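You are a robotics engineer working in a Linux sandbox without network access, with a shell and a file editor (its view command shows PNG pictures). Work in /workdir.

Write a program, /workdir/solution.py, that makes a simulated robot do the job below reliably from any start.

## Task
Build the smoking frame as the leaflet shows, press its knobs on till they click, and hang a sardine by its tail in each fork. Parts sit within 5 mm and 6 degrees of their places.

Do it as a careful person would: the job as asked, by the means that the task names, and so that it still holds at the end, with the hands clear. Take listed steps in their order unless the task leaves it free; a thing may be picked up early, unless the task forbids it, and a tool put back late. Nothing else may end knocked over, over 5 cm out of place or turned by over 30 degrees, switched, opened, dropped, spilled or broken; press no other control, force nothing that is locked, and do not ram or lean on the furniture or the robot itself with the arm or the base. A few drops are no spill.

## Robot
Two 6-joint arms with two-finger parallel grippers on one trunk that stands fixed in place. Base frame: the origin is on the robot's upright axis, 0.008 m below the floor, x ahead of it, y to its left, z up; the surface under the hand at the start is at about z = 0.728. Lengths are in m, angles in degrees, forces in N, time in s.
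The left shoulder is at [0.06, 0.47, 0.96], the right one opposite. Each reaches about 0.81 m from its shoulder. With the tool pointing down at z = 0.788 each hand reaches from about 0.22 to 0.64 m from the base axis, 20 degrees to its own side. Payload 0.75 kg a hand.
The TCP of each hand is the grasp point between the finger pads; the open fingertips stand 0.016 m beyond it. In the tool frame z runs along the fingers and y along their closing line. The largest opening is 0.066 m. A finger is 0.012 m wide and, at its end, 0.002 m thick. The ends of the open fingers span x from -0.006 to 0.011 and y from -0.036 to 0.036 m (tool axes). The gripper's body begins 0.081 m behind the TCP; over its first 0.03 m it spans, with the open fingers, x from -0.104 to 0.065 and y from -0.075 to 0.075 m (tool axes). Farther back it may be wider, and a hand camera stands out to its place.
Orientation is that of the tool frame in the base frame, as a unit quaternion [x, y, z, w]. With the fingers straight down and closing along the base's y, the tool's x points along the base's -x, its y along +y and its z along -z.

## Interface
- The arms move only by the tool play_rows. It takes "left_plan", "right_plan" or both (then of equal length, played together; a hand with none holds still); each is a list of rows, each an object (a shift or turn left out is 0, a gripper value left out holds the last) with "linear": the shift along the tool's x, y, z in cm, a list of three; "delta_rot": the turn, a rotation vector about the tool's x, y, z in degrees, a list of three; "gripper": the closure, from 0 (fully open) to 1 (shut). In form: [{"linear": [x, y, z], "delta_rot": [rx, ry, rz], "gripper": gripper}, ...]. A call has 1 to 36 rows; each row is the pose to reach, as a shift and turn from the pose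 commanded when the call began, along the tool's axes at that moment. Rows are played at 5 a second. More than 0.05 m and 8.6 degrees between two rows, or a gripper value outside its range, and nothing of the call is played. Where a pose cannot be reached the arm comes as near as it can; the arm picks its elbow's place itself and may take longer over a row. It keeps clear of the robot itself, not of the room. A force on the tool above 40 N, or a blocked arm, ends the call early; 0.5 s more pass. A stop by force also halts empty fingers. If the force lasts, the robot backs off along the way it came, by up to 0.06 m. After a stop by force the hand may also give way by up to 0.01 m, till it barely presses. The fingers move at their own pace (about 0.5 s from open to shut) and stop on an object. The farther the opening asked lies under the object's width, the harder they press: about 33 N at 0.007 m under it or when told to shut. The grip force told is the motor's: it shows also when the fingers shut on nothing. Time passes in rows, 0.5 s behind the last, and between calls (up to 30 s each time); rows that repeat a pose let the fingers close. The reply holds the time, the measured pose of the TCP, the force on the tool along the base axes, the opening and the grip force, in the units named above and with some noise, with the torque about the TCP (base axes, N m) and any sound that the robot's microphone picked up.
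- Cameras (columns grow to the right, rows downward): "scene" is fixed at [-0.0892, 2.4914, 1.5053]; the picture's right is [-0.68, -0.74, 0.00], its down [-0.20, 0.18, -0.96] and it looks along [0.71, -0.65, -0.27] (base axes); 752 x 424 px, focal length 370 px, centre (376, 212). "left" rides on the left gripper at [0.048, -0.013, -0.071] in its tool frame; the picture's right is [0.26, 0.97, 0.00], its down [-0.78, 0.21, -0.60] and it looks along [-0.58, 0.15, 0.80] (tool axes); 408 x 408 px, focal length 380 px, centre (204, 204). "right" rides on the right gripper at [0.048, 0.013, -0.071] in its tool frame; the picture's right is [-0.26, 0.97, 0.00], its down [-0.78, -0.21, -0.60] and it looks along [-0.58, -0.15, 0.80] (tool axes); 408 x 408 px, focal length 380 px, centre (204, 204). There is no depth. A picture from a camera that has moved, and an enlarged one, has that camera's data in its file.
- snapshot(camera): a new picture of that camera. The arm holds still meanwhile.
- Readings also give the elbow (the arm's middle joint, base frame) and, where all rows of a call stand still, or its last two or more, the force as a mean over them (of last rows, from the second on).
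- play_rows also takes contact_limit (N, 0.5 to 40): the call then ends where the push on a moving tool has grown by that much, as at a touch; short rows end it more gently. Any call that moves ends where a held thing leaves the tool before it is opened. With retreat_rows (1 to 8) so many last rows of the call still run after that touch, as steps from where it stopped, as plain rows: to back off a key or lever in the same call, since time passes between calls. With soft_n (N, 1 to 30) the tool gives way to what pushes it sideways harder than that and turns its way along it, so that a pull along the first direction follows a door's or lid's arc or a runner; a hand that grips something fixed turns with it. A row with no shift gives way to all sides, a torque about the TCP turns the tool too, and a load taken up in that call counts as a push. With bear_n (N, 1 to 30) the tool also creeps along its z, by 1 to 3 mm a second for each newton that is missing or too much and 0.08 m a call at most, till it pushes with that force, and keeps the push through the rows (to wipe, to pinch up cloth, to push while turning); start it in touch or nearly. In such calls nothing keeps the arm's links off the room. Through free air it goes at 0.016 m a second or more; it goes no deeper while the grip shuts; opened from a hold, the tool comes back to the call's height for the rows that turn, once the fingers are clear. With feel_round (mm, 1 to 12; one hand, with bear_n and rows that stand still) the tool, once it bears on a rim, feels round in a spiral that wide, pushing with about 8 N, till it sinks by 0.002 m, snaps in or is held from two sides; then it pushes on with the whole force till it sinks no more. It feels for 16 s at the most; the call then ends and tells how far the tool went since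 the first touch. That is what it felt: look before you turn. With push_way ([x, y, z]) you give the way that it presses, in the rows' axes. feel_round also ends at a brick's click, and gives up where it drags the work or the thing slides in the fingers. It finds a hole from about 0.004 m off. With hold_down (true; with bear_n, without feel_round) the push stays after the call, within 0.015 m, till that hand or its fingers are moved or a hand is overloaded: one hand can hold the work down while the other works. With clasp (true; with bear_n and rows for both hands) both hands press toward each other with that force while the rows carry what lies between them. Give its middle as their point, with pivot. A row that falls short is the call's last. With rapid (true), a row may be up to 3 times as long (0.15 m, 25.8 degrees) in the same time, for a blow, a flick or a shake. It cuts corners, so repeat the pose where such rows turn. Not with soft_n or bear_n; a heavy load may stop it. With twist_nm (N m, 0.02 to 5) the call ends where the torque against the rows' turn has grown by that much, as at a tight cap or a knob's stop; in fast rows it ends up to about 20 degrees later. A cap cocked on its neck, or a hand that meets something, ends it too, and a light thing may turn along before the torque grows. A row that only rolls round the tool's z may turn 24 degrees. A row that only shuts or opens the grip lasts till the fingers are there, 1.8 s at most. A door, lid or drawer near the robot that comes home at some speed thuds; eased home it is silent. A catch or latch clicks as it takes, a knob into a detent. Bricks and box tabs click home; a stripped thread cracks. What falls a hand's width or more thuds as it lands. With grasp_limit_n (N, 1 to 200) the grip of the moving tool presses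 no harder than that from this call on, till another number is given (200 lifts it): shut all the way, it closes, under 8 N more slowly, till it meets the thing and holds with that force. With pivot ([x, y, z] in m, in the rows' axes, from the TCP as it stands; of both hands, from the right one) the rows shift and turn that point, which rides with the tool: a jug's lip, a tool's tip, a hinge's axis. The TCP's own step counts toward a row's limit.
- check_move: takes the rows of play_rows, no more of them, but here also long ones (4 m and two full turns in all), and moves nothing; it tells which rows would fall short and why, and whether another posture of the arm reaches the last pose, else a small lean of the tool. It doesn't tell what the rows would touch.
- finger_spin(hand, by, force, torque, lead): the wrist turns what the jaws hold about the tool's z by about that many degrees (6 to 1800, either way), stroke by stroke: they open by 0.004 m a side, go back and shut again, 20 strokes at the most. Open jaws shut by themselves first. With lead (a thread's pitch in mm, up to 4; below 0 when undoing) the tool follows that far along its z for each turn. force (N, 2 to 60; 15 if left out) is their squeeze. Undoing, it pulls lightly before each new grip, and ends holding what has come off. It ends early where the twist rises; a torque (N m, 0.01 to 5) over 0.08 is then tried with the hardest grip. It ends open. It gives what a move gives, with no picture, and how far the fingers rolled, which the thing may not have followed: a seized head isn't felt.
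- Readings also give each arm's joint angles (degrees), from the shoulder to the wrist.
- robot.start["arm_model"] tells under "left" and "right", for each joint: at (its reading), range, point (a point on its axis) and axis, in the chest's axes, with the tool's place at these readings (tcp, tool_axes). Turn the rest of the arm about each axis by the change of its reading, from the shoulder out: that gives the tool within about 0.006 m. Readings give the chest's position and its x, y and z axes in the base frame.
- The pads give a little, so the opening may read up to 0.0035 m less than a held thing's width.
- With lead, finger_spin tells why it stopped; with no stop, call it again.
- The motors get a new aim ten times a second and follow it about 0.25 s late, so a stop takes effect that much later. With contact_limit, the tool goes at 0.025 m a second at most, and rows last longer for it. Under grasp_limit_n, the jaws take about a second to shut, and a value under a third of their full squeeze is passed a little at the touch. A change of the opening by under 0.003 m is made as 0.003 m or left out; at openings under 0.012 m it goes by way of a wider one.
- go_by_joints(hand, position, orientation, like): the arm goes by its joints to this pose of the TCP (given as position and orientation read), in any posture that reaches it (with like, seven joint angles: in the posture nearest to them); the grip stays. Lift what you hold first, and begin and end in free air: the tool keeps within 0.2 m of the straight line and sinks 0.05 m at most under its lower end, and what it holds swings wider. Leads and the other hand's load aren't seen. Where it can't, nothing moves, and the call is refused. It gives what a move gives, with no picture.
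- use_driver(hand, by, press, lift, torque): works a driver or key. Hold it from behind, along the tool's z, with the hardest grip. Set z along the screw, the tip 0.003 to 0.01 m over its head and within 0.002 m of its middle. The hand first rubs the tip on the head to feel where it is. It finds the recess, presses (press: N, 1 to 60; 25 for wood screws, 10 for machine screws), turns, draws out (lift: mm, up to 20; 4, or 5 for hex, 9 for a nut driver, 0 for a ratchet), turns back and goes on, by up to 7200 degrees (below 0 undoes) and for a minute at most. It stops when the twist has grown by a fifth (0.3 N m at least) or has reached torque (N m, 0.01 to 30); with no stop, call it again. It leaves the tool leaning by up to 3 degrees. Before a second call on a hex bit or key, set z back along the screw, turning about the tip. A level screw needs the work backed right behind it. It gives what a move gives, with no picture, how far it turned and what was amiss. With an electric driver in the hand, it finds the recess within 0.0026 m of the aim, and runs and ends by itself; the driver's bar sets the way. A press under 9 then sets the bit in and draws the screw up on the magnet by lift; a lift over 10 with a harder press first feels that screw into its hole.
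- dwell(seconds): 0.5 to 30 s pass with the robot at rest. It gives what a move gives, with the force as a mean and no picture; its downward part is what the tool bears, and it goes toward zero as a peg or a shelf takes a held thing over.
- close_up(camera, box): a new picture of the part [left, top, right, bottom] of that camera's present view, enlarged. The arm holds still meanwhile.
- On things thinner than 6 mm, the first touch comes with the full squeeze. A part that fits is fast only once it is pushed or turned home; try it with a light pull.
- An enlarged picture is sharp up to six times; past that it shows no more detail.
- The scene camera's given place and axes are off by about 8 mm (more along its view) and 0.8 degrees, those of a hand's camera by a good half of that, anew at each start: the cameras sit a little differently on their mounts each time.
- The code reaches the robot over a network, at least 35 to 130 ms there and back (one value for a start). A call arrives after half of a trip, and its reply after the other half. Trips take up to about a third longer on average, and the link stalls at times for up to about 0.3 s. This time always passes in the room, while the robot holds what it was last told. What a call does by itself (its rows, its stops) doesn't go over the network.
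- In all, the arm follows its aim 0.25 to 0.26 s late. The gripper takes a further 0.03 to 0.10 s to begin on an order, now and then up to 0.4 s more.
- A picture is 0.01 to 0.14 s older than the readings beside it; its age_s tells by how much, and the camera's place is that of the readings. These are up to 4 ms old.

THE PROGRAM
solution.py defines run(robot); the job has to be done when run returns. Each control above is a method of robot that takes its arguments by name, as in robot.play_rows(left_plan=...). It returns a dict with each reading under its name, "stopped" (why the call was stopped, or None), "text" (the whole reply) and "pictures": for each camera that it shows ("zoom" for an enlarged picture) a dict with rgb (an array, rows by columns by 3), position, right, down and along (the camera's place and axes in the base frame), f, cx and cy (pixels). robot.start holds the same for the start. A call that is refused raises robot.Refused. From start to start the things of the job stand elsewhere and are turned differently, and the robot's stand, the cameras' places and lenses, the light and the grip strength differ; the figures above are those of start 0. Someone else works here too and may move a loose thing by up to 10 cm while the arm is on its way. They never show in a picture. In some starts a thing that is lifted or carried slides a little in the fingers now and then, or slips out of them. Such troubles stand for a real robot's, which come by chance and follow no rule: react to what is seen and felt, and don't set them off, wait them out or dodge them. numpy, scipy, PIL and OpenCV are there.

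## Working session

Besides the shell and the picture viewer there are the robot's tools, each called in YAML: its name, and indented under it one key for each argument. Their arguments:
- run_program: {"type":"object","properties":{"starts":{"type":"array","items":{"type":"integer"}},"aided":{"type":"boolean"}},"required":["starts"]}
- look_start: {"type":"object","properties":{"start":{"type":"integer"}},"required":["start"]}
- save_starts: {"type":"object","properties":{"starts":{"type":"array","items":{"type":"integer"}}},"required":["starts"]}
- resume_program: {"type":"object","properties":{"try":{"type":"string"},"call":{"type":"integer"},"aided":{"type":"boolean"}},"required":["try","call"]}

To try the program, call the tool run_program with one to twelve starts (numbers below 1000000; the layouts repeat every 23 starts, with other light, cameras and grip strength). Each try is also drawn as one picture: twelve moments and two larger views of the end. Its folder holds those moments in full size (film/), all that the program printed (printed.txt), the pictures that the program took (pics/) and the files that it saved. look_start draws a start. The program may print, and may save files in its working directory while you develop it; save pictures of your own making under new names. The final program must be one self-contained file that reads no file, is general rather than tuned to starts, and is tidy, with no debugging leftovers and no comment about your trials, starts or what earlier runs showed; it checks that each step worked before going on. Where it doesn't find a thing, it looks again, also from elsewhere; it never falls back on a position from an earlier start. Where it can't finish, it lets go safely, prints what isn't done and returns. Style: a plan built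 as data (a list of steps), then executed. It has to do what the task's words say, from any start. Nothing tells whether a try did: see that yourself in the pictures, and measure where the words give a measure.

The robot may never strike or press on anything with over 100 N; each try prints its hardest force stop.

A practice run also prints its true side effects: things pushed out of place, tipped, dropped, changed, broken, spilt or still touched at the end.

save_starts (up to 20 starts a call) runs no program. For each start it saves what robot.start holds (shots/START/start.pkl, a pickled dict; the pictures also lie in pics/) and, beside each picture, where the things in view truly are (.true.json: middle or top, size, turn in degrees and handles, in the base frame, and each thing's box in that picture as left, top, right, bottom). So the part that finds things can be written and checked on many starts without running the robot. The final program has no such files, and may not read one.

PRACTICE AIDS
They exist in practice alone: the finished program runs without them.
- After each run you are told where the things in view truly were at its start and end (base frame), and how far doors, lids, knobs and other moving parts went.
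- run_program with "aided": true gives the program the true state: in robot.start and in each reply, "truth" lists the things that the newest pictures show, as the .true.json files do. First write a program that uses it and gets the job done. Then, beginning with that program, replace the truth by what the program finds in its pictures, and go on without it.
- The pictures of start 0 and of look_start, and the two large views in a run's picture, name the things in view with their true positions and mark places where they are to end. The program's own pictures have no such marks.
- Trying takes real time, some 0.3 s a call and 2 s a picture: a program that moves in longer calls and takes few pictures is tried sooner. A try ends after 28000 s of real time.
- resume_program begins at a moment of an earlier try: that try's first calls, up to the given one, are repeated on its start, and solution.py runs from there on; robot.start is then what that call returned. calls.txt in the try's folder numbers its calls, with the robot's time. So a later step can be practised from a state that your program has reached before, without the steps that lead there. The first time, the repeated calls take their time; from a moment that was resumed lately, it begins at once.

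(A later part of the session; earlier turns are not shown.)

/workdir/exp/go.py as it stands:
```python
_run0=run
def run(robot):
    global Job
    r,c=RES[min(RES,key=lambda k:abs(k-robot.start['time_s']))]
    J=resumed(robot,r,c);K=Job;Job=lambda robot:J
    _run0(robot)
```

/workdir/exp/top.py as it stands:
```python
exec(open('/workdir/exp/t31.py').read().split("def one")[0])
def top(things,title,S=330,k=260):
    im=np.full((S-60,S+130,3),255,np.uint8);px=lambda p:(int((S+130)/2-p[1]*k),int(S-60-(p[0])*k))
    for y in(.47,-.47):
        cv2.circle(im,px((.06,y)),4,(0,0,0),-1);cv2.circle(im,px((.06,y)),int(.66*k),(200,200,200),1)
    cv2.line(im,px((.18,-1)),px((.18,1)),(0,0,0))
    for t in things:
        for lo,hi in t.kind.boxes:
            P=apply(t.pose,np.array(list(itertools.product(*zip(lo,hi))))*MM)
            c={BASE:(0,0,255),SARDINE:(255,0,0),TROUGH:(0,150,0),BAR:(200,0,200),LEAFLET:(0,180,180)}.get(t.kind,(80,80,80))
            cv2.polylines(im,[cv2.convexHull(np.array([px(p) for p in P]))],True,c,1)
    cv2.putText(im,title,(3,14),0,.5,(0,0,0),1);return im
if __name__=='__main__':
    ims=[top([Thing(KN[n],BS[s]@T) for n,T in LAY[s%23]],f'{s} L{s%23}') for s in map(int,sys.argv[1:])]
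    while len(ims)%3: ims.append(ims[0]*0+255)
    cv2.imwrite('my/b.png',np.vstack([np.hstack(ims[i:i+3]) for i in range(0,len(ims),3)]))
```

View /workdir/runs/075_start120933/film.png

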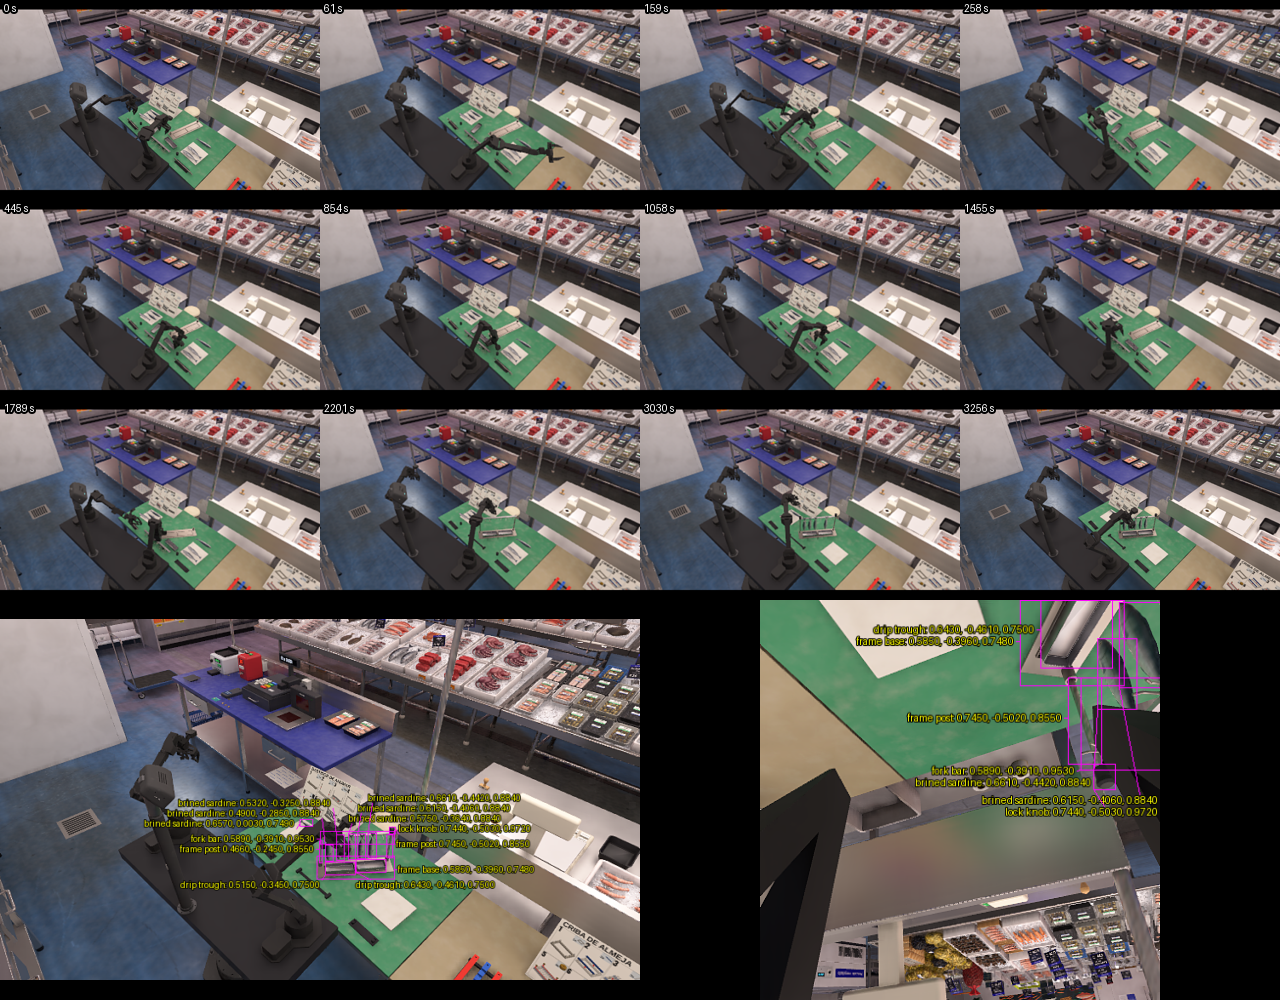

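```bash
cd /workdir; cat src/i_plan.py
```

```text
# ---------------------------------------------------------------------------
# Choosing the arm, the grip and the way for a step
# ---------------------------------------------------------------------------

Option = collections.namedtuple("Option", "cost postures way")
Choice = collections.namedtuple("Choice", "cost arm thing grip pick put", defaults=[None])
BACK_OFF = offset(z=-60)
HOVER = 8 * MM * EZ


def cheapest(options):
    return min(filter(None, options), key=lambda option: option.cost, default=None)


def lifted(tool):
    """The tool's poses that lift a thing clear."""
    return [shifted(tool, 0.025 * EZ), shifted(tool @ BACK_OFF, 0.025 * EZ)]


class Planner:
    FOOTING = 0.17   # how far from its middle the base rubs on the mat

    def __init__(self, room):
        self.room, self.rng = room, np.random.default_rng(2)
        self.whim = 0   # chance added to costs, so that a step that failed is tried in another way

    @staticmethod
    def strain(arm, q, margin):
        """How ill a posture suits fine work."""
        return ((20 * DEG / q[4]) ** 6 + (32 * DEG / (q[2] - arm.kin.crank)) ** 4
                + (2 * margin / arm.kin.slack(q)) ** 2 + 2 * (not arm.steady(q)))

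    def rate(self, arm, tools, opening, gauge, way=None, margin=4 * DEG):
        """The best postures that take the tool through these poses, or None."""
        options = []
        for q in arm.kin.solutions(tools[0], margin):
            run = [q]
            for T in tools[1:]:
                q = arm.kin.nearest(T, q, margin)
                if q is None or np.abs(q - run[-1]).max() > 50 * DEG or q[4] * run[0][4] < 0:
                    break
                run.append(q)
            else:
                options.append(Option(max(self.strain(arm, q, margin) for q in run) + 0.1 * (q[3] ** 2 + q[5] ** 2), run, way))
        best = cheapest(options)
        if best is None or best.cost > 15:
            return None
        balls = np.vstack([self.room.balls(arm, q, opening) for q in best.postures])
        swelling = (gauge(balls) / balls[:, 3]).min()
        if swelling < 0.15:
            return None
        return best._replace(cost=best.cost + 5 * max(1 - swelling, 0) ** 2 + self.whim * self.rng.random())

    def lift(self, arm, where, grip, gauge):
        """How the arm takes a thing up from this pose with a grip, or lays it down there; None if it can't."""
        tool = where @ grip.tool
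        if tool[2, 2] > -0.45 or abs(tool[2, 1]) > 0.7:
            return None
        option = self.rate(arm, [tool @ BACK_OFF, tool] + lifted(tool), grip.opening, gauge, where)
        return option and option._replace(cost=option.cost + grip.cost + 6 * tool[2, 1] ** 2)

    def picks(self, arm, thing, grips):
        """For each of the grips with which the arm can take the thing up, how."""
        gauge, options = self.room.gauge(without=[thing]), []
        for roll, (k, grip) in itertools.product(thing.rolls, enumerate(grips)):
            if abs(roll * grip.tool[0, 1]) < 1 and (option := self.lift(arm, thing.pose @ spin(EX, roll), grip, gauge)):
                options.append((k, option._replace(cost=option.cost + abs(roll) / 5)))
        return dict(sorted(options, key=lambda pair: -pair[1].cost))

    def putting(self, arm, step):
        """A function that tells how the arm can put a thing in its place with a grip, if it can."""
        place, gauge, known = step.place(), self.room.gauge(without=[arm.held, step.thing]), {}

        def best(grip):
            options = []
            for way in (way for way in step.ways if way.facing * (way.core[0][1] @ grip.tool[:, 2]) >= 0):
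                tools = [place @ T @ grip.tool for T in way.path]
                key = (tools[0].round(4) + 0.0).tobytes()
                if key not in known:
                    known[key] = self.rate(arm, tools + [tools[-1] @ BACK_OFF], grip.opening, gauge)
                if known[key]:
                    options.append(known[key]._replace(cost=known[key].cost + way.cost, way=way))
            return cheapest(options)
        return lambda grip: best(grip) if grip.cost < MAKESHIFT else None

    def table(self, steps, things):
        """For each step and each thing, the best choice or None."""
        choices = [[[] for _ in things] for _ in steps]
        for arm in self.room.arms:
            picks = [self.picks(arm, thing, thing.kind.grips) for thing in things]
            for step, row in zip(steps, choices):
                putting = self.putting(arm, step)
                puts = {k: putting(step.kind.grips[k]) for k in set().union(*picks)}
                for thing, options, cell in zip(things, picks, row):
                    cell += [Choice(pick.cost + puts[k].cost, arm, thing, step.kind.grips[k], pick, puts[k])
                             for k, pick in options.items() if puts[k]]
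        return [[cheapest(cell) for cell in row] for row in choices]

    def match(self, steps, things):
        """Share the things out among the steps; for each step, its thing and the choice, if there is one."""
        table = self.table(steps[:len(things)], things)
        costs = [[choice.cost if choice else 100 + 20 * step.urgent() for choice in row] for step, row in zip(steps, table)]
        _, order = optimize.linear_sum_assignment(costs)
        return [(step, things[k], row[k]) for step, row, k in zip(steps, table, order)]

    def puts(self, step):
        """The cost, the arm and the grip of each way to put a thing in its place, the best one first."""
        return sorted(((put.cost + grip.cost, arm, grip) for arm in self.room.arms
                       for grip, put in zip(step.kind.grips, map(self.putting(arm, step), step.kind.grips)) if put),
                      key=lambda way: way[0])

    def pressing(self, knob):
        """How to bring shut fingers over a knob."""
        gauge, choices = self.room.gauge(), []
        for arm, grip in itertools.product(self.room.arms, knob_presses()):
            option = self.rate(arm, [knob.pose @ grip.tool @ BACK_OFF, knob.pose @ grip.tool], 0, gauge)
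            if option:
                choices.append(Choice(option.cost + grip.cost, arm, knob, grip, option))
        if not choices:
            raise Trouble("no hand reaches the knob")
        return cheapest(choices)

    def regrip(self, step):
        """How a hand grips a sardine that hangs far out on its fork and carries it down the fork's slope, or None."""
        sardine, choices, gauge = step.thing, [], self.room.gauge(without=[step.thing])
        inward = step.place()[:3, 1] - 0.1 * EZ
        shift = inward * (inward @ (step.place()[:3, 3] - sardine.point(*step.tip)))
        way = [2 * MM * EZ, shift + 3 * MM * EZ, shift + 0.5 * MM * EZ]
        for arm, grip in itertools.product(self.room.arms, SARDINE.grips):
            tool = sardine.pose @ grip.tool
            tools = [tool @ BACK_OFF, tool, shifted(tool, way[1]), shifted(tool, shift) @ BACK_OFF]
            if option := self.rate(arm, tools, grip.opening, gauge, way):
                choices.append(Choice(option.cost + grip.cost, arm, sardine, grip, option))
        return cheapest(choices)

    def holds(self, thing, grips=()):
        """Each way in which a hand can take the thing up, with these grips or else with those of its kind."""
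        grips = grips or thing.kind.grips
        return [Choice(pick.cost, arm, thing, grips[k], pick)
                for arm in self.room.arms for k, pick in self.picks(arm, thing, grips).items()]

    def roundabout(self, step, things, limit):
        """How to take up one of the things so that it can be handed over for the step, or None."""
        for thing in things:
            if (holds := self.holds(thing)) and (relay := self.relay(step, holds, limit)):
                return relay[0]
        return None

    def hemmed_in(self, frame):
        """The things that lie in the base's way, or that no hand will take up once the posts stand."""
        things = self.room.things
        self.room.things = things + [Thing(POST, step.place()) for step in frame.steps if step.kind is POST]
        found = [thing for thing in things if thing.kind in (TROUGH, KNOB, SARDINE)
                 and (self.in_lane(frame, thing) or all(hold.cost > MAKESHIFT for hold in self.holds(thing)))]
        self.room.things = things
        return found

    def in_lane(self, frame, thing, where=None):
        """Whether this is a trough that lies where a base that stands end on and far off has to be swung round."""
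        x, y, _ = np.abs(apply(inv(frame.base.pose), thing.balls(where)[:, :3])).T
        far_off = self.room.remoteness(frame.base.pose[:3, 3]) > 0.615
        return thing.kind is TROUGH and frame.end_on() and far_off and np.any((x < 0.45) & (y < 0.28))

    def bite(self, sardine, grip, tool):
        """How far the worse fingertip reaches below the place where its pad would touch the sardine, mm."""
        x, across = grip.tool[0, 3] / MM, tool[:3, 1] @ sardine.pose[:3, 1:3] * (1, FLATNESS)
        touch = girth(x) * unit(across) * (1, FLATNESS)
        tips = {side: apply(tool, [(edge * MM, side * grip.width / 2, 16 * MM) for edge in (-2, 8)]) for side in (1, -1)}
        return min(sardine.point(x, *side * touch)[2] - tip[:, 2].min() for side, tip in tips.items()) / MM

    def handles(self, thing):
        """Each grip by which a thing can be drawn, with how the thing is moved by the fingers' shutting."""
        if thing.kind is not SARDINE:
            return [(grip, np.eye(4)) for grip in thing.kind.handles]
        level, found = thing.level, []
        for grip in SARDINE.handles:
            tool = shifted(level @ grip.tool, grip.tool[0, 3] * thing.pose[2, 0] * EZ)
            bite = self.bite(thing, grip, shifted(tool, -min(self.room.headroom(tool, grip.width + 5 * MM), 0) * EZ))
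            if bite > -2:
                tool = shifted(tool, max(2 * MM - self.room.headroom(tool, grip.opening), 0) * EZ)
                skew = math.atan(-grip.tool[0, 1] / grip.tool[1, 1])
                found.append((grip._replace(tool=inv(thing.pose) @ tool, cost=grip.cost + max(3 - bite, 0) ** 2 / 2),
                              turned(level, EZ * skew, thing.point(55 * np.sign(grip.tool[0, 3]), 0, 0)) @ inv(thing.pose)))
        return found

    def tracks(self, thing, ignored, start, point=0 * EZ):
        """The ways, as poses a centimetre apart, on which a thing slides when this point of it is drawn."""
        blocks = self.room.blocks([thing] + ignored)
        rim = thing.kind.shape.outline(apply(inv(thing.pose), 9 * EZ))[0][::12]
        rim = np.vstack([rim, apply(inv(thing.pose), apply(thing.pose, rim) * (1, 1, 0) + (self.room.table + 4 * MM) * EZ)])
        least = np.minimum(distances(blocks, apply(thing.pose, rim)) - MM, 8 * MM)
        for heading in SPINS:
            track, pull = [start], 0.01 * heading[:3, 0]
            while len(track) < 18:
                across = np.cross(EZ, track[-1][:3, :3] @ point)
                turn = across @ pull / (across @ across + self.FOOTING ** 2) if thing.kind is BASE else 0
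                where = shifted(turned(track[-1], EZ * turn, apply(track[-1], point)), pull)
                points = apply(where, rim)
                if np.any(distances(blocks, points) < least) or distances(self.room.mat, points).max() > 0:
                    break
                track = track + [where]
                if len(track) > 3 and len(track) % 2 == 0:
                    yield track

    def shifts(self, thing, ignored, longest):
        """By how much a thing can be slid in a straight line."""
        shifts = ((track[-1] - track[0])[:3, 3] for track in self.tracks(thing, ignored, thing.pose))
        return [shift for shift in shifts if norm(shift) < longest]

    def drag(self, parts, fault, pushed=()):
        """How to slide some joined parts so that the fault of the first one's pose gets much smaller, or None.

        The pushed things may lie in the way. A sardine is held clear of the boards' edges meanwhile,
        and is tipped over at the end if it doesn't lie flat.
        """
        thing, best, tracks = parts[0], None, {}
        rise = (self.room.table + 0.03 - thing.pose[2, 3]) * EZ * (thing.kind is SARDINE)
        ignored = self.room.all(BOARD) if thing.kind is SARDINE else [*parts, *pushed]
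        on_edge = abs((thing.pose - thing.level)[2, 1]) > 0.5
        endings = [[spin(EX, way * angle) for angle in (10, 20, 30)] for way in (1, -1)] if on_edge else [[]]
        rate = functools.partial(self.rate, margin=1.5 * DEG)
        for part, arm in itertools.product(parts, self.room.arms):
            gauge, free = self.room.gauge(without=[part]), self.room.gauge(without=parts)
            for grip, swing in self.handles(part) if part is thing or part.kind is POST else ():
                tool = part.pose @ grip.tool
                start = tool[2, 2] < -0.4 and rate(arm, [tool @ BACK_OFF, tool], grip.opening, gauge)
                if not start:
                    continue
                local = inv(swing @ thing.pose) @ tool
                point = apply(local, vec(2.5, 0, 9) * MM).round(2) * (thing.kind is BASE)
                key = (*point, *swing[:2].round(3).ravel())
                if key not in tracks:
                    tracks[key] = sorted(((fault(track[-1]) + len(track) / 5, track)
                                          for track in self.tracks(thing, ignored, swing @ thing.pose, point)
                                          if fault(track[-1]) < fault(thing.level) - 3), key=lambda pair: pair[0])
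                for (cost, track), ending in itertools.product(tracks[key], endings):
                    if best and cost + grip.cost + start.cost > best.cost:
                        break
                    tools = [shifted(where @ local, rise) for where in track + [track[-1] @ T for T in ending]]
                    option = rate(arm, [tool @ BACK_OFF, tool] + tools[2:-1:2] + [tools[-1], tools[-1] @ BACK_OFF], grip.opening, free)
                    cost += grip.cost + max(start.cost, option.cost) if option else math.inf
                    if cost < (best.cost if best else math.inf):
                        best = Choice(cost, arm, part, grip, option._replace(way=[inv(tool) @ T for T in tools]))
        return best

    def hook(self, sardine):
        """How shut fingertips bear on the far slope of a sardine that lies across their way and draw it nearer, or None."""
        arm = min(self.room.arms, key=lambda arm: norm(arm.kin.shoulder - sardine.middle))
        out, across = unit((sardine.middle - arm.kin.shoulder) * (1, 1, 0)), sardine.level[:3, 1]
        pull, hinge = -unit(out + across * np.sign(across @ out)), np.cross(EZ, out)
        shifts = [shift for shift in self.shifts(sardine, self.room.all(BOARD), 0.08) if unit(shift) @ pull > 0.87]
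        if abs(across @ out) < 0.65 or not shifts:
            return None
        shift, gauge, choices = max(shifts, key=pull.dot), self.room.gauge(without=[sardine]), []
        for x, slope, lean in itertools.product((-50, -20, 10, 30), (10, 17, 24, 31, 38), (35, 42, 45, 47)):
            skin = np.array([sardine.point(x, *T[:2, 0] * (1, FLATNESS) * girth(x)) for T in SPINS + list(SPINS @ spin(EZ, 10))])
            touch = skin[np.argmax(skin @ rot(hinge * slope * DEG) @ EZ)]
            tool = pose(touch + HOVER, axes_zy(rot(-hinge * lean * DEG) @ -EZ, hinge)) @ pose(-FINGERTIP)
            way = [shifted(turned(tool, hinge * share * 14 * DEG, touch + HOVER), share * shift - HOVER) for share in np.linspace(0, 1, 8)]
            tools = [turned(tool, hinge * 9 * DEG, touch) @ BACK_OFF, tool, way[-1], shifted(way[-1], 0.05 * EZ)]
            if option := self.rate(arm, tools, 0, gauge, [inv(tool) @ T for T in way], 0.1 * DEG):
                cost = option.cost + 4 + abs(x + 20) / 20 + (24 / slope) ** 2
                choices.append(Choice(cost, arm, sardine, Grip(inv(sardine.pose) @ tool, 0, 0, 0), option))
        return cheapest(choices)

    def sweeps(self, thing):
        """The ways on which a post's foot would push a thing nearer; the most useful one first.

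        A sardine would spin off a straight way, so the foot rubs to and fro along its flank as it advances.
        """
        room, along, across = self.room, *thing.level[:3, :2].T
        beneath = [board for board in room.all(BOARD) if any(map(board.covers, thing.balls()[:, :3]))]
        light = room.all(BOARD) + room.all(SARDINE)
        shifts = self.shifts(thing, beneath, 0.14) + self.shifts(thing, light, 0.04)
        for shift in sorted(shifts, key=lambda by: room.remoteness(thing.middle + by)):
            if room.remoteness(thing.middle) < max(room.remoteness(thing.middle + shift) + 0.01, 0.7):
                return
            ahead, aside = unit(shift), np.cross(EZ, unit(shift))
            if thing.kind is TROUGH:
                yield thing.point(45 * np.sign(ahead @ along), 0, 0) + vec(0 * EZ, shift + 0.02 * ahead)
                continue
            aside *= -math.copysign(1, (ahead @ across) * (aside @ across))
            for behind in (0.05, 0.035):
                wide = min(max(0.045 - behind * abs(ahead @ across), 0) / max(abs(aside @ across), 0.1), 0.06)
                zigzag = [by * ahead - (-1) ** k * 0.03 * aside for k, by in enumerate(np.arange(-behind, norm(shift) - 0.02, 7 * MM))]
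                way = thing.point(-20, 0, 0) + vec(wide * aside - behind * ahead, *zigzag)
                if distances(room.blocks(light), way).min() > 0.02:
                    yield way

    def rake(self, thing):
        """How a hand takes up a post and with its foot draws nearer a thing that lies beyond the fingers' reach, or None."""
        room = self.room
        holds = {(post, hold.arm, *hold.grip.tool[2].round(3)): hold
                 for post in room.all(POST) for hold in sorted(self.holds(post, rake_grips()), key=lambda hold: -hold.cost)}
        for way in self.sweeps(thing):
            way[:, 2], choices = room.table + 12 * MM, []
            way = np.vstack([way[0] + 0.06 * EZ, way, way[-1] + 0.06 * EZ])
            for hold in holds.values():
                gauge, free = room.gauge(without=[hold.thing]), room.gauge(without=[hold.thing, thing])
                hinge = unit(np.cross(way[1] - hold.arm.kin.shoulder, EZ))
                for lean, turn in itertools.product((25, 35, 45), SPINS):
                    tool = pose(rotation=rot(hinge * lean * DEG)) @ turn @ hold.grip.tool
                    if self.rate(hold.arm, [shifted(tool, to) for to in way[:2]], hold.grip.width, gauge):
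                        tools = [shifted(tool, to) for to in way]
                        if option := self.rate(hold.arm, tools, hold.grip.width, free, tools):
                            choices.append(hold._replace(cost=hold.cost + option.cost + lean / 10, put=option))
            if choices:
                return cheapest(choices)
        return None

    def shove(self, board):
        """How open fingertips push a board back toward its first place, or None if it is near enough or they can't."""
        choices, gauge, astray = [], self.room.gauge(), apply(inv(board.pose), board.home[:3, 3]) / MM
        for grip, arm in itertools.product(BOARD.handles if norm(astray) > 32 else (), self.room.arms):
            inward = -unit(grip.tool[:3, 3] * (1, 1, 0)).round()
            tool, distance = board.pose @ grip.tool, astray @ inward
            way = [board.pose @ offset(*inward * by) @ grip.tool for by in np.linspace(0, distance + 10, 8)]
            if distance > 15 and self.rate(arm, [tool @ BACK_OFF, tool], grip.opening, gauge):
                free = self.room.gauge(without=[board])
                option = self.rate(arm, [tool @ BACK_OFF] + way, grip.opening, free, [inv(tool) @ T for T in way])
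                choices.append(option and Choice(option.cost + grip.cost - distance, arm, board, grip, option))
        return cheapest(choices)

    def draw_nearer(self, things):
        """How to slide one of these things to where a hand can take it up well, or None; the nearest that none can comes first."""
        room, shoulders = self.room, [arm.kin.shoulder for arm in self.room.arms]
        marks = vec((-70, 0, 0), (30, 0, 0), (-20, 30, 0), (-20, -30, 0)) * MM
        for thing in sorted(things, key=lambda thing: (bool(self.holds(thing)), cdist([thing.middle], shoulders).min())):
            tools = np.array([grip.tool for grip in thing.kind.grips if (thing.level @ grip.tool)[2, 2] < -0.8]).reshape(-1, 4, 4)
            wrists = tools[:, :3, 3] - tools[:, :3, 2] * room.arms[0].kin.hand
            blocks = room.blocks([thing] + room.all(BOARD))

            def fault(where):
                astride = any(len({board.covers(mark) for mark in apply(where, marks)}) > 1 for board in room.all(BOARD))
                return (200 * max(cdist(apply(where, wrists), shoulders).min(initial=1) - 0.55, 0)
                        + 100 * max(0.03 - distances(blocks, apply(where, marks)).min(), 0)
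                        + 6 * astride + 6 * (gap(where, thing.pose)[0] < 0.025))
            if choice := cheapest([self.drag([thing], fault), thing.kind is SARDINE and not self.holds(thing) and self.hook(thing)]):
                return choice
        return None

    def bring_round(self, frame, pushed=()):
        """How to slide the frame to lie across the way ahead: near, but with room to reach through it to forks that face away."""
        base = frame.base
        x, across = (0.55, EY) if frame.faces_away() else (0.44, -EY)

        def fault(where):
            shift, swing = where[:2, 3] - (x, base.pose[1, 3]), (where[:3, 0] - across) * SOCKET_X * MM
            return 280 * norm([shift[0], 0.35 * shift[1], swing[0], 0.5 * swing[1]])
        return self.drag(frame.whole(), fault, pushed)

    def landings(self, thing):
        """Poses in which the thing can be laid on the mat or on its rest; the nearer ones first."""
        room, rng, chart = self.room, np.random.default_rng(3), Chart((0.1, -1.1), (1.1, 1.1), 0.005)
        free = np.minimum(chart.distances(room.blocks([thing]), room.table + 0.01), -chart.distances(room.mat, room.table))
        spots = rng.uniform((0.25, -0.7, 0), (0.75, 0.7, 2 * math.pi), (60000, 3))
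        found = [rest.pose @ offset(z=REST_HEIGHT) @ turn for rest in room.all(REST) if thing.kind is BAR for turn in SPINS[::9]]
        for rest in thing.kind.rests[:2]:
            x, y, _, radius = thing.balls(rest).T
            balls = (spots[:, :1] + 1j * spots[:, 1:2]) + (x + 1j * y) * np.exp(1j * spots[:, 2:])
            fits = spots[(chart.at(free, np.dstack([balls.real, balls.imag])) - radius).min(1) > 0.015]
            _, unlike = np.unique((fits / (0.03, 0.04, 20 * DEG)).round(), axis=0, return_index=True)
            found += [flat_pose(x, y, room.table, yaw) @ rest for x, y, yaw in fits[unlike]]
        return sorted(found, key=lambda where: norm(where[:2, 3] - (0.3, 0)) + 0.15 * rng.random())

    def aside(self, hold, frame):
        """How a thing is laid down near the robot with this hold, or None."""
        gauge, wheres = self.room.gauge(without=[hold.thing]), self.landings(hold.thing)
        options = (self.lift(hold.arm, where, hold.grip, gauge) for where in wheres if not self.in_lane(frame, hold.thing, where))
        return next((option for option in options if option and option.cost < hold.grip.cost + 3), None)

    def relay(self, step, holds, limit=math.inf):
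        """The best of these holds on a thing and how to lay it down, for a hand to put it in its place at less than the limit; or None."""
        thing, found = holds[0].thing, []
        gauge = self.room.gauge(without=[thing])
        onward = [way for way in self.puts(step) if way[0] < limit]
        holds = sorted(holds, key=lambda hold: hold.cost)
        for where in self.landings(thing) if onward else []:
            ups = ((cost, self.lift(arm, where, grip, gauge)) for cost, arm, grip in onward)
            up = next((2 * cost + option.cost for cost, option in ups if option), None)
            for hold in holds if up else []:
                turn = min(step.kind.turns, key=lambda T: (where @ T @ hold.grip.tool)[2, 2])
                down = self.lift(hold.arm, where @ turn, hold.grip, gauge)
                if down:
                    found.append((hold.cost + down.cost + up, hold, down))
                    break
            if len(found) >= 25:
                break
        return min(found, key=lambda way: way[0])[1:] if found else None
```

```bash
cd /workdir && cat build.sh exp/res.sh exp/plan.py; ls exp | tr '\n' ' '; cat exp/none.py; ls *.py; cat harness.py 2>/dev/null | head -150
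```

```text
#!/bin/bash
cd /workdir; cat src/[a-y]_*.py exp/truthlib.py exp/dbg.py $1 exp/harness.py > solution.py; python3 -m py_compile solution.py
#!/bin/bash
# res.sh run:call ... : build a program that goes on from these moments
cd /workdir; python3 - "$@" > exp/_res.py <<'P'
import sys
R={}
for a in sys.argv[1:]:
    r,c=a.split(':');R[float(open(f'runs/{r}/calls.txt').read().split('\n')[int(c)-1].split()[1])]=(r,int(c))
print('RES=',R)
P
cat exp/_res.py; ./build.sh "exp/res.py exp/_res.py exp/go.py"
exec(open('/workdir/exp/state.py').read())
exec('def top'+open('/workdir/exp/top.py').read().split('def top')[1].split("if __name__")[0])
ims=[]
for a in sys.argv[1:]:
    r,_,n=a.partition(':');J=job(r,int(n or 10**9));im=top(J.room.things,a,460,380)
    T,h=J.room.mat;P=apply(inv(T[0]),np.array([(1,1,0),(1,-1,0),(-1,-1,0),(-1,1,0)])*h[0])
    cv2.polylines(im,[np.array([(int(295-p[1]*380),int(400-p[0]*380)) for p in P])],True,(0,200,0),1);ims.append(im)
while len(ims)%2: ims.append(ims[0]*0+255)
cv2.imwrite('my/b.png',np.vstack([np.hstack(ims[i:i+2]) for i in range(0,len(ims),2)]))
_res.py begin.py calls.py dbg.py e1.py e10.py e11.py e2.py e3.py e4.py e5.py e6.py e7.py e8.py e9.py end.py go.py go2.py go26.py grip.py harness.py hung.py last.py lay.py lint.py meas.py mini.py none.py o.sh pic.py plan.py q.sh refit.py res.py res.sh s.sh show.py state.py stock.py stop.py stop2.py surv.py t100.py t101.py t102.py t103.py t20.py t21.py t22.py t23.py t24.py t25.py t26.py t27.py t28.py t29.py t30.py t31.py t32.py t33.py t34.py t35.py t36.py t37.py t38.py t39.py t40.py t41.py t42.py t43.py t44.py t45.py t46.py t47.py t48.py t50.py t51.py t52.py t53.py t54.py t55.py t56.py t57.py t58.py t59.py t60.py t61.py t62.py t63.py t64.py t65.py t66.py t67.py t68.py t69.py t70.py t71.py t72.py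 t73.py t74.py t75.py t76.py t77.py t78.py t79.py t80.py t81.py t82.py t83.py t84.py t85.py t86.py t87.py top.py tr.py truthlib.py v13.py 
dev.py
ed.py
mont.py
off.py
solution.py
t1.py
t10.py
t11.py
t12.py
t2.py
t3.py
t4.py
t5.py
t6.py
t7.py
t8.py
t9.py
tab.py
```

```bash
cd /workdir && cat exp/harness.py exp/state.py exp/res.py exp/go.py exp/q.sh; ./build.sh exp/none.py
```

```text
import pickle, time, traceback
class Logger:
    def __init__(self, robot):
        self._r=robot; self.start=robot.start; self.Refused=robot.Refused; self.n=0; self.tag=None; self.imgs={}
        self.log=[dict(n=0,name='start',kw={},reply=self._strip(robot.start),tag=None)]
    def _strip(self,r):
        for c,p in r.get('pictures',{}).items(): self.imgs[(self.n,c)]=cv2.imencode('.jpg',np.ascontiguousarray(p['rgb'][...,::-1]),[cv2.IMWRITE_JPEG_QUALITY,96,cv2.IMWRITE_JPEG_SAMPLING_FACTOR,cv2.IMWRITE_JPEG_SAMPLING_FACTOR_444])[1].tobytes()
        d=dict(r); d['pictures']={c:{k:v for k,v in p.items() if k!='rgb'} for c,p in r.get('pictures',{}).items()}
        return d
    def note(self,**kw): self.log.append(dict(n=self.n,name='note',kw=kw,reply=None,tag=None))
    def __getattr__(self,name):
        f=getattr(self._r,name)
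        def g(**kw):
            self.n+=1
            if self.n>globals().get('MAXN',1900) or time.process_time()>globals().get('MAXT',750): raise RuntimeError('watchdog')
            try: r=f(**kw)
            except self.Refused as e:
                self.log.append(dict(n=self.n,name=name,kw=kw,reply=None,refused=str(e),tag=self.tag)); raise
            self.log.append(dict(n=self.n,name=name,kw=kw,reply=self._strip(r),tag=self.tag)); return r
        return g
    def save(self): pickle.dump(self.log,open('log.pkl','wb')); pickle.dump(self.imgs,open('imgs.pkl','wb'))
_run=run
def run(robot):
    import sys
    L=Logger(robot);out=sys.stdout;sys.stdout=open('out.txt','w',buffering=1);err=None
    np.set_printoptions(precision=4,suppress=True,linewidth=200)
    try: _run(L)
    except Exception: err=traceback.format_exc();print(err)
    finally: sys.stdout.close();sys.stdout=out;L.save()
    if err: print(err[-600:])
import os; os.environ['OMP_NUM_THREADS']='1';os.environ['OPENBLAS_NUM_THREADS']='1'
import sys; sys.path.insert(0,'/workdir')
from off import *
exec(open('/workdir/exp/truthlib.py').read())
KN={k.name:k for k in NAMES.values()}
def job(run,call=10**9):
    log,pics=load(run);J=Job(Fake(log,pics));R=J.room
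    S=[e['kw'] for e in log if e['name']=='note' and 'state' in e['kw'] and e['n']<=call][-1]
    R.things=[Thing(KN[n],T) for n,T,g in S['state']];R.mat,R.unknown,R.table=S['mat'],S['unknown'],S['table']
    for t,(n,T,g) in zip(R.things,S['state']): t.grip=g and Grip(*g)
    for s,k in zip(J.frame.steps,S['steps']):
        if k is not None: s.thing=R.things[k];s.done=True
    J.frame.base=R.all(BASE)[0]
    for s in J.frame.steps:
        if s.thing:
            x=apply(inv(J.frame.base.pose),s.thing.middle)[0]/MM;o=min([o for o in J.frame.steps if o.kind is s.kind],key=lambda o:abs(o.x-x));s.x,o.x=o.x,s.x
    for a in R.arms:
        d=dict(S['arms'][a.side]);a.learn(d.pop('errors'));h=d.pop('held');a.__dict__.update(d);a.held=None if h is None else R.things[h]
    return J
def say(c):
    if not c: return None
    T=c.thing.pose@c.grip.tool
    return f'{c.arm.side} {c.thing.kind.name} cost {c.cost:.1f} at {(c.grip.tool[:3,3]/MM).round()} skew {math.degrees(math.atan(-c.grip.tool[0,1]/(c.grip.tool[1,1]+1e-9))):.0f} lean/roll {(np.arcsin(T[2,:2])/DEG).round()} q {(c.pick.postures[1]/DEG).round()}'+(f' n {len(c.pick.way)}' if isinstance(c.pick.way,list) else '')

import pickle as _pk
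def resumed(robot,run,call):
    log=_pk.load(open(f'/workdir/runs/{run}/log.pkl','rb'))
    now=robot.start;robot.start=_pk.load(open(f'/workdir/shots/{run.split("start")[1]}/start.pkl','rb'))
    robot.log[0]['reply']=robot._strip(robot.start)
    J=Job(robot);R=J.room;KN={k.name:k for k in NAMES.values()}
    S=[e['kw'] for e in log if e['name']=='note' and 'state' in e['kw'] and e['n']<=call][-1]
    R.things=[Thing(KN[n],T) for n,T,g in S['state']];R.mat,R.unknown,R.table=S['mat'],S['unknown'],S['table']
    for t,(n,T,g) in zip(R.things,S['state']): t.grip=g and Grip(*g)
    for s,k in zip(J.frame.steps,S['steps']):
        if k is not None: s.thing=R.things[k];s.watcher=min(R.arms,key=lambda a:norm(a.kin.shoulder-s.thing.middle))
    for s in J.frame.steps:
        if s.kind and not s.thing: break
        s.done=True
    J.frame.base=R.all(BASE)[0]
    if not any(s.thing for s in J.frame.steps): J.frame.steps[0].done=False
    for s in J.frame.steps:
        if s.thing:
            x=apply(inv(J.frame.base.pose),s.thing.middle)[0]/MM;o=min([o for o in J.frame.steps if o.kind is s.kind],key=lambda o:abs(o.x-x));s.x,o.x=o.x,s.x
    for a in R.arms:
        d=dict(S['arms'][a.side]);a.learn(d.pop('errors'));h=d.pop('held');a.__dict__.update(d);a.held=None if h is None else R.things[h];a.read(now)
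    J.eyes.daylight=S.get('daylight') or np.median(np.concatenate([p.rgb.max(2)[greenness(p.smooth) > 0.99] for p in [a.lens for a in R.arms]]))
    J.eyes.survey=lambda:J.frame.base
    return J
def truly(robot,near,word='sardine'):
    r=next(e['reply'] for e in robot.log[::-1] if e['reply'] and e['reply'].get('truth') and e['reply'].get('pictures'));t=r['truth']; t=t if isinstance(t,list) else [x for v in t.values() for x in v]
    x=min([x for x in t if word in x['name']],key=lambda x:norm(x['centre']-near),default=None)
    return x and (x['centre'],x['yaw'],x.get('tilt'))
_run0=run
def run(robot):
    global Job
    r,c=RES[min(RES,key=lambda k:abs(k-robot.start['time_s']))]
    J=resumed(robot,r,c);K=Job;Job=lambda robot:J
    _run0(robot)
#!/bin/bash
# troubles only
cd /workdir; for f in runs/$1_start*/out.txt; do echo "== ${f:5:-8} $(grep END $f)"; grep -v "^ \| try \|^END\|^\[" $f | sed 's/ mm along the frame//' | cut -c1-150 | uniq -c; done
```

run_program:
  starts: [120933]
  aided: true

```text
start 120933: the program ran to its end; ended at 1811 s after 808 calls; force stops 0; side effects: none; picture: runs/076_start120933/film.png
truly, at the start (base frame, m): frame base middle [0.697, -0.435, 0.748], turned -19.0 degrees; frame post middle [0.356, 0.086, 0.748], turned -11.0 degrees; drip trough middle [0.483, -0.174, 0.742], turned -175.0 degrees; frame post middle [0.289, -0.682, 0.748], turned 172.0 degrees; drip trough middle [0.427, -0.424, 0.742], turned -102.0 degrees; fork bar middle [0.33, -0.292, 0.749], turned -96.0 degrees; brined sardine middle [0.531, 0.057, 0.749], turned -87.0 degrees; brined sardine middle [0.591, 0.007, 0.749], turned 85.0 degrees; brined sardine middle [0.657, 0.003, 0.749], turned 88.0 degrees; brined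 sardine middle [0.425, -0.671, 0.749], turned -96.0 degrees; brined sardine middle [0.49, -0.681, 0.749], turned -101.0 degrees; brined sardine middle [0.659, -0.684, 0.739], turned 87.0 degrees; lock knob middle [0.423, 0.014, 0.745], turned -68.0 degrees; lock knob middle [0.365, -0.56, 0.745], turned -92.0 degrees; bar rest middle [0.35, -0.294, 0.737], turned -96.0 degrees; post cradle middle [0.352, 0.074, 0.739], turned -101.0 degrees
truly, at the end (base frame, m): frame base middle [0.657, -0.516, 0.748], turned -27.0 degrees; frame post middle [0.356, 0.086, 0.748], turned -11.0 degrees; drip trough middle [0.483, -0.174, 0.742], turned -175.0 degrees; frame post middle [0.503, -0.401, 0.855], turned 2.0 degrees; drip trough middle [0.441, -0.33, 0.742], turned -98.0 degrees; fork bar middle [0.33, -0.292, 0.749], turned -96.0 degrees; brined sardine middle [0.531, 0.057, 0.749], turned -87.0 degrees; brined sardine middle [0.591, 0.007, 0.749], turned 85.0 degrees; brined sardine middle [0.657, 0.003, 0.749], turned 88.0 degrees; brined sardine middle [0.425, -0.671, 0.749], turned -96.0 degrees; brined sardine middle [0.49, -0.681, 0.749], turned -101.0 degrees; brined sardine middle [0.659, -0.684, 0.739], turned 87.0 degrees; lock knob middle [0.423, 0.014, 0.745], turned -68.0 degrees; lock knob middle [0.365, -0.56, 0.745], turned -92.0 degrees
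```

```bash
cd /workdir && cp my/final_2.py solution.py; cut -c1-200 runs/076_start120933/out.txt | tail -130; python3 exp/plan.py 076_start120933:100 076_start120933 2>&1 | tail -3
```

```text
    shut 53.2
   haul [0.1 0.1 0. ] [ 0.   -0.02 -0.03  0.   -0.01  0.  ] [ 0.2  0.  -0.6] 0.0532
   haul [ 0.1  2.  -3. ] [ 0.26  2.05 -1.08  0.06 -0.05 -0.02] [-3.2 -2.4  1. ] 0.0532
   haul [ 0.9  0.4 -1.7] [ 0.26  3.79 -2.55  0.07  0.01 -0.01] [-3.6 -1.4  0.5] 0.0532
   haul [-1.   0.1 -0.1] [ 0.37  3.96 -2.48  0.09  0.08  0.01] [-3.7 -2.4  1. ] 0.0532
   haul [-1.   0.1 -0.1] [ 0.48  4.13 -2.41  0.11  0.14  0.03] [-2.7 -2.3  2.7] 0.0532
  slid [ 0.4388 -0.2983  0.7259] 81.66723435089017
the clearing of the frame's surroundings try 10.0 call 658
  sweep 5 669
    trough 0.89 1.0 [ 0.4876 -0.1711  0.738 ]
    trough 0.87 0.0 [ 0.4394 -0.2985  0.7373]
    trough 0.46 0.0 [ 0.5683 -0.3945  0.7371]
     inspected 0.84 [ 0.4392 -0.2986  0.7377] [-0.  -0.2  0.5] [-0.0369 -0.2995]
  slide right trough 3.5 [-77.   0.  24.] [42.  0.] [ -6.  35. 119.  66.  47.  36.] call 673
    fit 675 trough [ 0.6  0.6  0.4 -0.   0.   0.1] 0.85
    settle 0 0.28
    settle 0 0.45
    shut 53.2
   haul [ 0.2 -0.2 -0.1] [-0.   -0.07  0.16  0.08 -0.04  0.  ] [ 0.7  0.9 -1.5] 0.0532
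   haul [ 1.3 -2.2 -2.3] [-0.41  1.92 -0.93  0.16 -0.02 -0.  ] [-2.9  1.   0.9] 0.0532
   haul [-0.1  1.8 -0. ] [-0.11  2.28 -1.79 -0.11  0.05  0.08] [-3.2  0.4  1.7] 0.0532
   haul [-0.1 -0.1 -0.3] [-0.16  2.65 -2.02 -0.14  0.09  0.1 ] [-3.9  0.6  1.5] 0.0532
   haul [-0.  -0.3  0.1] [-0.21  2.43 -1.64 -0.03  0.05  0.07] [-3.1  0.4  1. ] 0.0532
  slid [ 0.468  -0.308   0.7261] 81.76524111394664
the clearing of the frame's surroundings try 10.5 call 686
  sweep 4 695
    trough 0.9 1.0 [ 0.4875 -0.1711  0.7381]
    trough 0.88 0.0 [ 0.4682 -0.3085  0.7382]
     inspected 0.87 [ 0.4682 -0.3083  0.7378] [ 0.1  0.1 -0.4] [0.0251 0.0134]
  slide right trough 2.6 [79.  5. 30.] [-42.   0.] [ 43.  37. 111.  93. -31. -51.] call 699
    fit 705 trough [ 0.9 -0.5  0.  -0.   0.  -0. ] 0.84
    settle 0 0.23
    settle 0 0.31
    shut 2.3
   haul [-0.3 -0.3 -0.2] [ 0.04  0.03 -0.04  0.2  -0.03 -0.02] [-0.2  0.2  0.5] 0.0023
   haul [-2.2 -1.   0. ] [ 0.14 -0.87  1.31  0.33 -0.03 -0.  ] [ 3.6  2.  -1.2] 0.0023
   haul [-0.9 -0.5 -0.2] [ 0.19 -1.03  1.93  0.24 -0.05  0.03] [ 2.2  2.  -0.5] 0.0023
   haul [-0.2  0.1 -0.2] [ 0.31 -0.75  1.36  0.73 -0.1  -0.02] [ 2.7  2.3 -0.4] 0.0023
   haul [ 0.9  0.3 -0. ] [ 0.21 -0.55  0.78  0.8  -0.06 -0.03] [ 3.2  1.2 -0.5] 0.0023
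  slid [ 0.4452 -0.3284  0.7259] 81.92769230151264
the clearing of the frame's surroundings try 11.0 call 716
  sweep 5 729
    trough 0.87 0.0 [ 0.4456 -0.3269  0.7368]
    trough 0.4 0.28 [ 0.5725 -0.4001  0.7347]
the post at -190 mm along the frame try 0.5 call 729
  slide right base 85.7 [ 36. -41.  27.] [-30.   0.] [  2.  62.  51. -16.  40.  31.] call 729
    fit 731 base [ 1.3  0.4 -0.2 -0.  -0.  -0.1] 0.7
    settle 1 0.31
    settle 0 0.76
    shut 2.7
   haul [ 0.2 -0.1 -0. ] [-0.02  0.01  0.05  0.01 -0.03  0.  ] [-4.8 -1.7 -0.9] 0.0027
   haul [-4.3 -8.7 -0.1] [-0.8  -1.84  2.48 -0.    0.18  0.01] [16.2  1.  -3.4] 0.0027
   haul [ -2.8 -14.8  -0.1] [-2.11 -2.37  2.88 -0.3   0.43  0.01] [17.6  4.5 -5.4] 0.0027
   haul [ -1.6 -17.6  -0. ] [-3.67 -3.07  4.39 -0.97  0.36  0.02] [14.8  8.8 -3.5] 0.0027
   haul [  0.3 -16.6   0.1] [-4.5  -1.91  2.58 -0.97  0.35 -0.07] [ 9.4 11.5 -1.3] 0.0027
   haul [ 0.3 -9.5 -0.1] [-4.5  -1.16  1.75 -1.24  0.26 -0.07] [ 6.8 13.8 -0.8] 0.0027
   haul [-0.7 -6.7  0.1] [-4.5  -1.14  2.03 -1.86  0.21 -0.02] [ 5.8 13.8  0. ] 0.0027
   haul [-1.5 -5.6  0.2] [-4.5  -1.61  2.77 -1.82  0.16 -0.01] [ 7.4 12.8 -0.7] 0.0027
   haul [-0.2 -2.7  0.2] [-4.5  -1.04  1.37 -1.72  0.33 -0.03] [ 8.1 12.1 -1.7] 0.0027
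   haul [ 0.7  1.5 -0.2] [-4.32 -0.92  1.57 -1.91  0.25 -0.02] [ 4.1 12.  -0.8] 0.003
   haul [2.4 6.4 0.2] [-3.63 -0.64  1.46 -2.16  0.1   0.01] [ 1.5 10.6 -1.2] 0.0027
  slid [ 0.6624 -0.513   0.7269] -26.911994522185633
the post at -190 mm along the frame try 1.0 call 749
  sweep 5 760
    base 0.8 0.0 [ 0.6667 -0.5046  0.7398]
    base 0.5 0.29 [ 0.6494 -0.5393  0.7382]
    fit 762 post [ 0.4 -1.7  0.3 -0.   0.   0.1] 0.81
    settle 3 0.96
    settle 1 0.61
    shut 11.0
  put -190.0 right (np.float64(0.1), array([  6.,  25., 141.,  -7., -61.,   2.])) call 770
    fit 780 anchor [ 1.2 -0.6 -1.1  0.   0.  -0. ] 0.59
    fit 780 post [ 1.3 -1.7 -1.6 -0.2 -0.6  0.5] 0.74
  hover off 4.6 0.8
    settle 1 0.76
   lag -1.1 [0.5 0.7 1.1] [-2.  -0.2  1.7]
   lag -0.8 [0.3 0.8 0.8] [-3.  -0.6  0.7]
   lag -0.7 [0.6 0.1 0.7] [-2.1 -0.4  2.5]
    fit 793 anchor [-0.4 -1.  -1.4  0.   0.   0.3] 0.64
    fit 793 post [ 0.5  0.2  0.4 -0.   0.1  0. ] 0.71
  end off 0.9 [0.1 0.2 0. ]
    fit 803 anchor [-0.5 -3.  -0.3  0.   0.  -0.1] 0.7
    fit 803 post [-0.3  0.2  1.3  0.3  0.1 -0. ] 0.51
  sits [-0.3  0.2  1.3  0.3  0.1 -0. ]
the post at +190 mm along the frame try 0.5 call 803
the post at +190 mm along the frame: no hand can bring it
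the post at +190 mm along the frame try 1.5 call 803
the post at +190 mm along the frame: no hand can bring it
the post at +190 mm along the frame try 2.5 call 803
the post at +190 mm along the frame: no hand can bring it
the post at +190 mm along the frame try 3.5 call 803
the post at +190 mm along the frame: no hand can bring it
the post at +190 mm along the frame try 4.5 call 803
the post at +190 mm along the frame: no hand can bring it
the post at +190 mm along the frame try 5.5 call 803
the post at +190 mm along the frame: no hand can bring it
the post at +190 mm along the frame try 6.5 call 803
the post at +190 mm along the frame: no hand can bring it
the post at +190 mm along the frame try 7.5 call 803
the post at +190 mm along the frame: no hand can bring it
the post at +190 mm along the frame try 8.5 call 803
the post at +190 mm along the frame: no hand can bring it
the post at +190 mm along the frame try 9.5 call 803
the post at +190 mm along the frame: no hand can bring it
the post at +190 mm along the frame try 10.5 call 803
the post at +190 mm along the frame: no hand can bring it
the post at +190 mm along the frame try 11.5 call 803
the post at +190 mm along the frame: no hand can bring it
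the post at +190 mm along the frame try 12.5 call 803
the post at +190 mm along the frame: no hand can bring it
the post at +190 mm along the frame try 13.5 call 803
the post at +190 mm along the frame: no hand can bring it
Giving up: Trouble('the post at +190 mm along the frame keeps failing')
END 808 cpu 340
Not done: the post at +190 mm along the frame
Not done: the trough at -86 mm along the frame
Not done: the trough at +86 mm along the frame
Not done: the fork bar at +0 mm along the frame
Not done: the knob at -190 mm along the frame
Not done: the knob at +190 mm along the frame
Not done: the press on the knob at -190 mm along the frame
Not done: the press on the knob at +190 mm along the frame
Not done: the sardine at -145 mm along the frame
Not done: the sardine at +145 mm along the frame
Not done: the sardine at -87 mm along the frame
Not done: the sardine at +87 mm along the frame
Not done: the sardine at -29 mm along the frame
Not done: the sardine at +29 mm along the frame
Not done: the return of the boards
Not done: the last look at the sardines
                             ~~~^^^^^^^^^^^^^^^^^^^
  File "<string>", line 8, in job
IndexError: list index out of range
```

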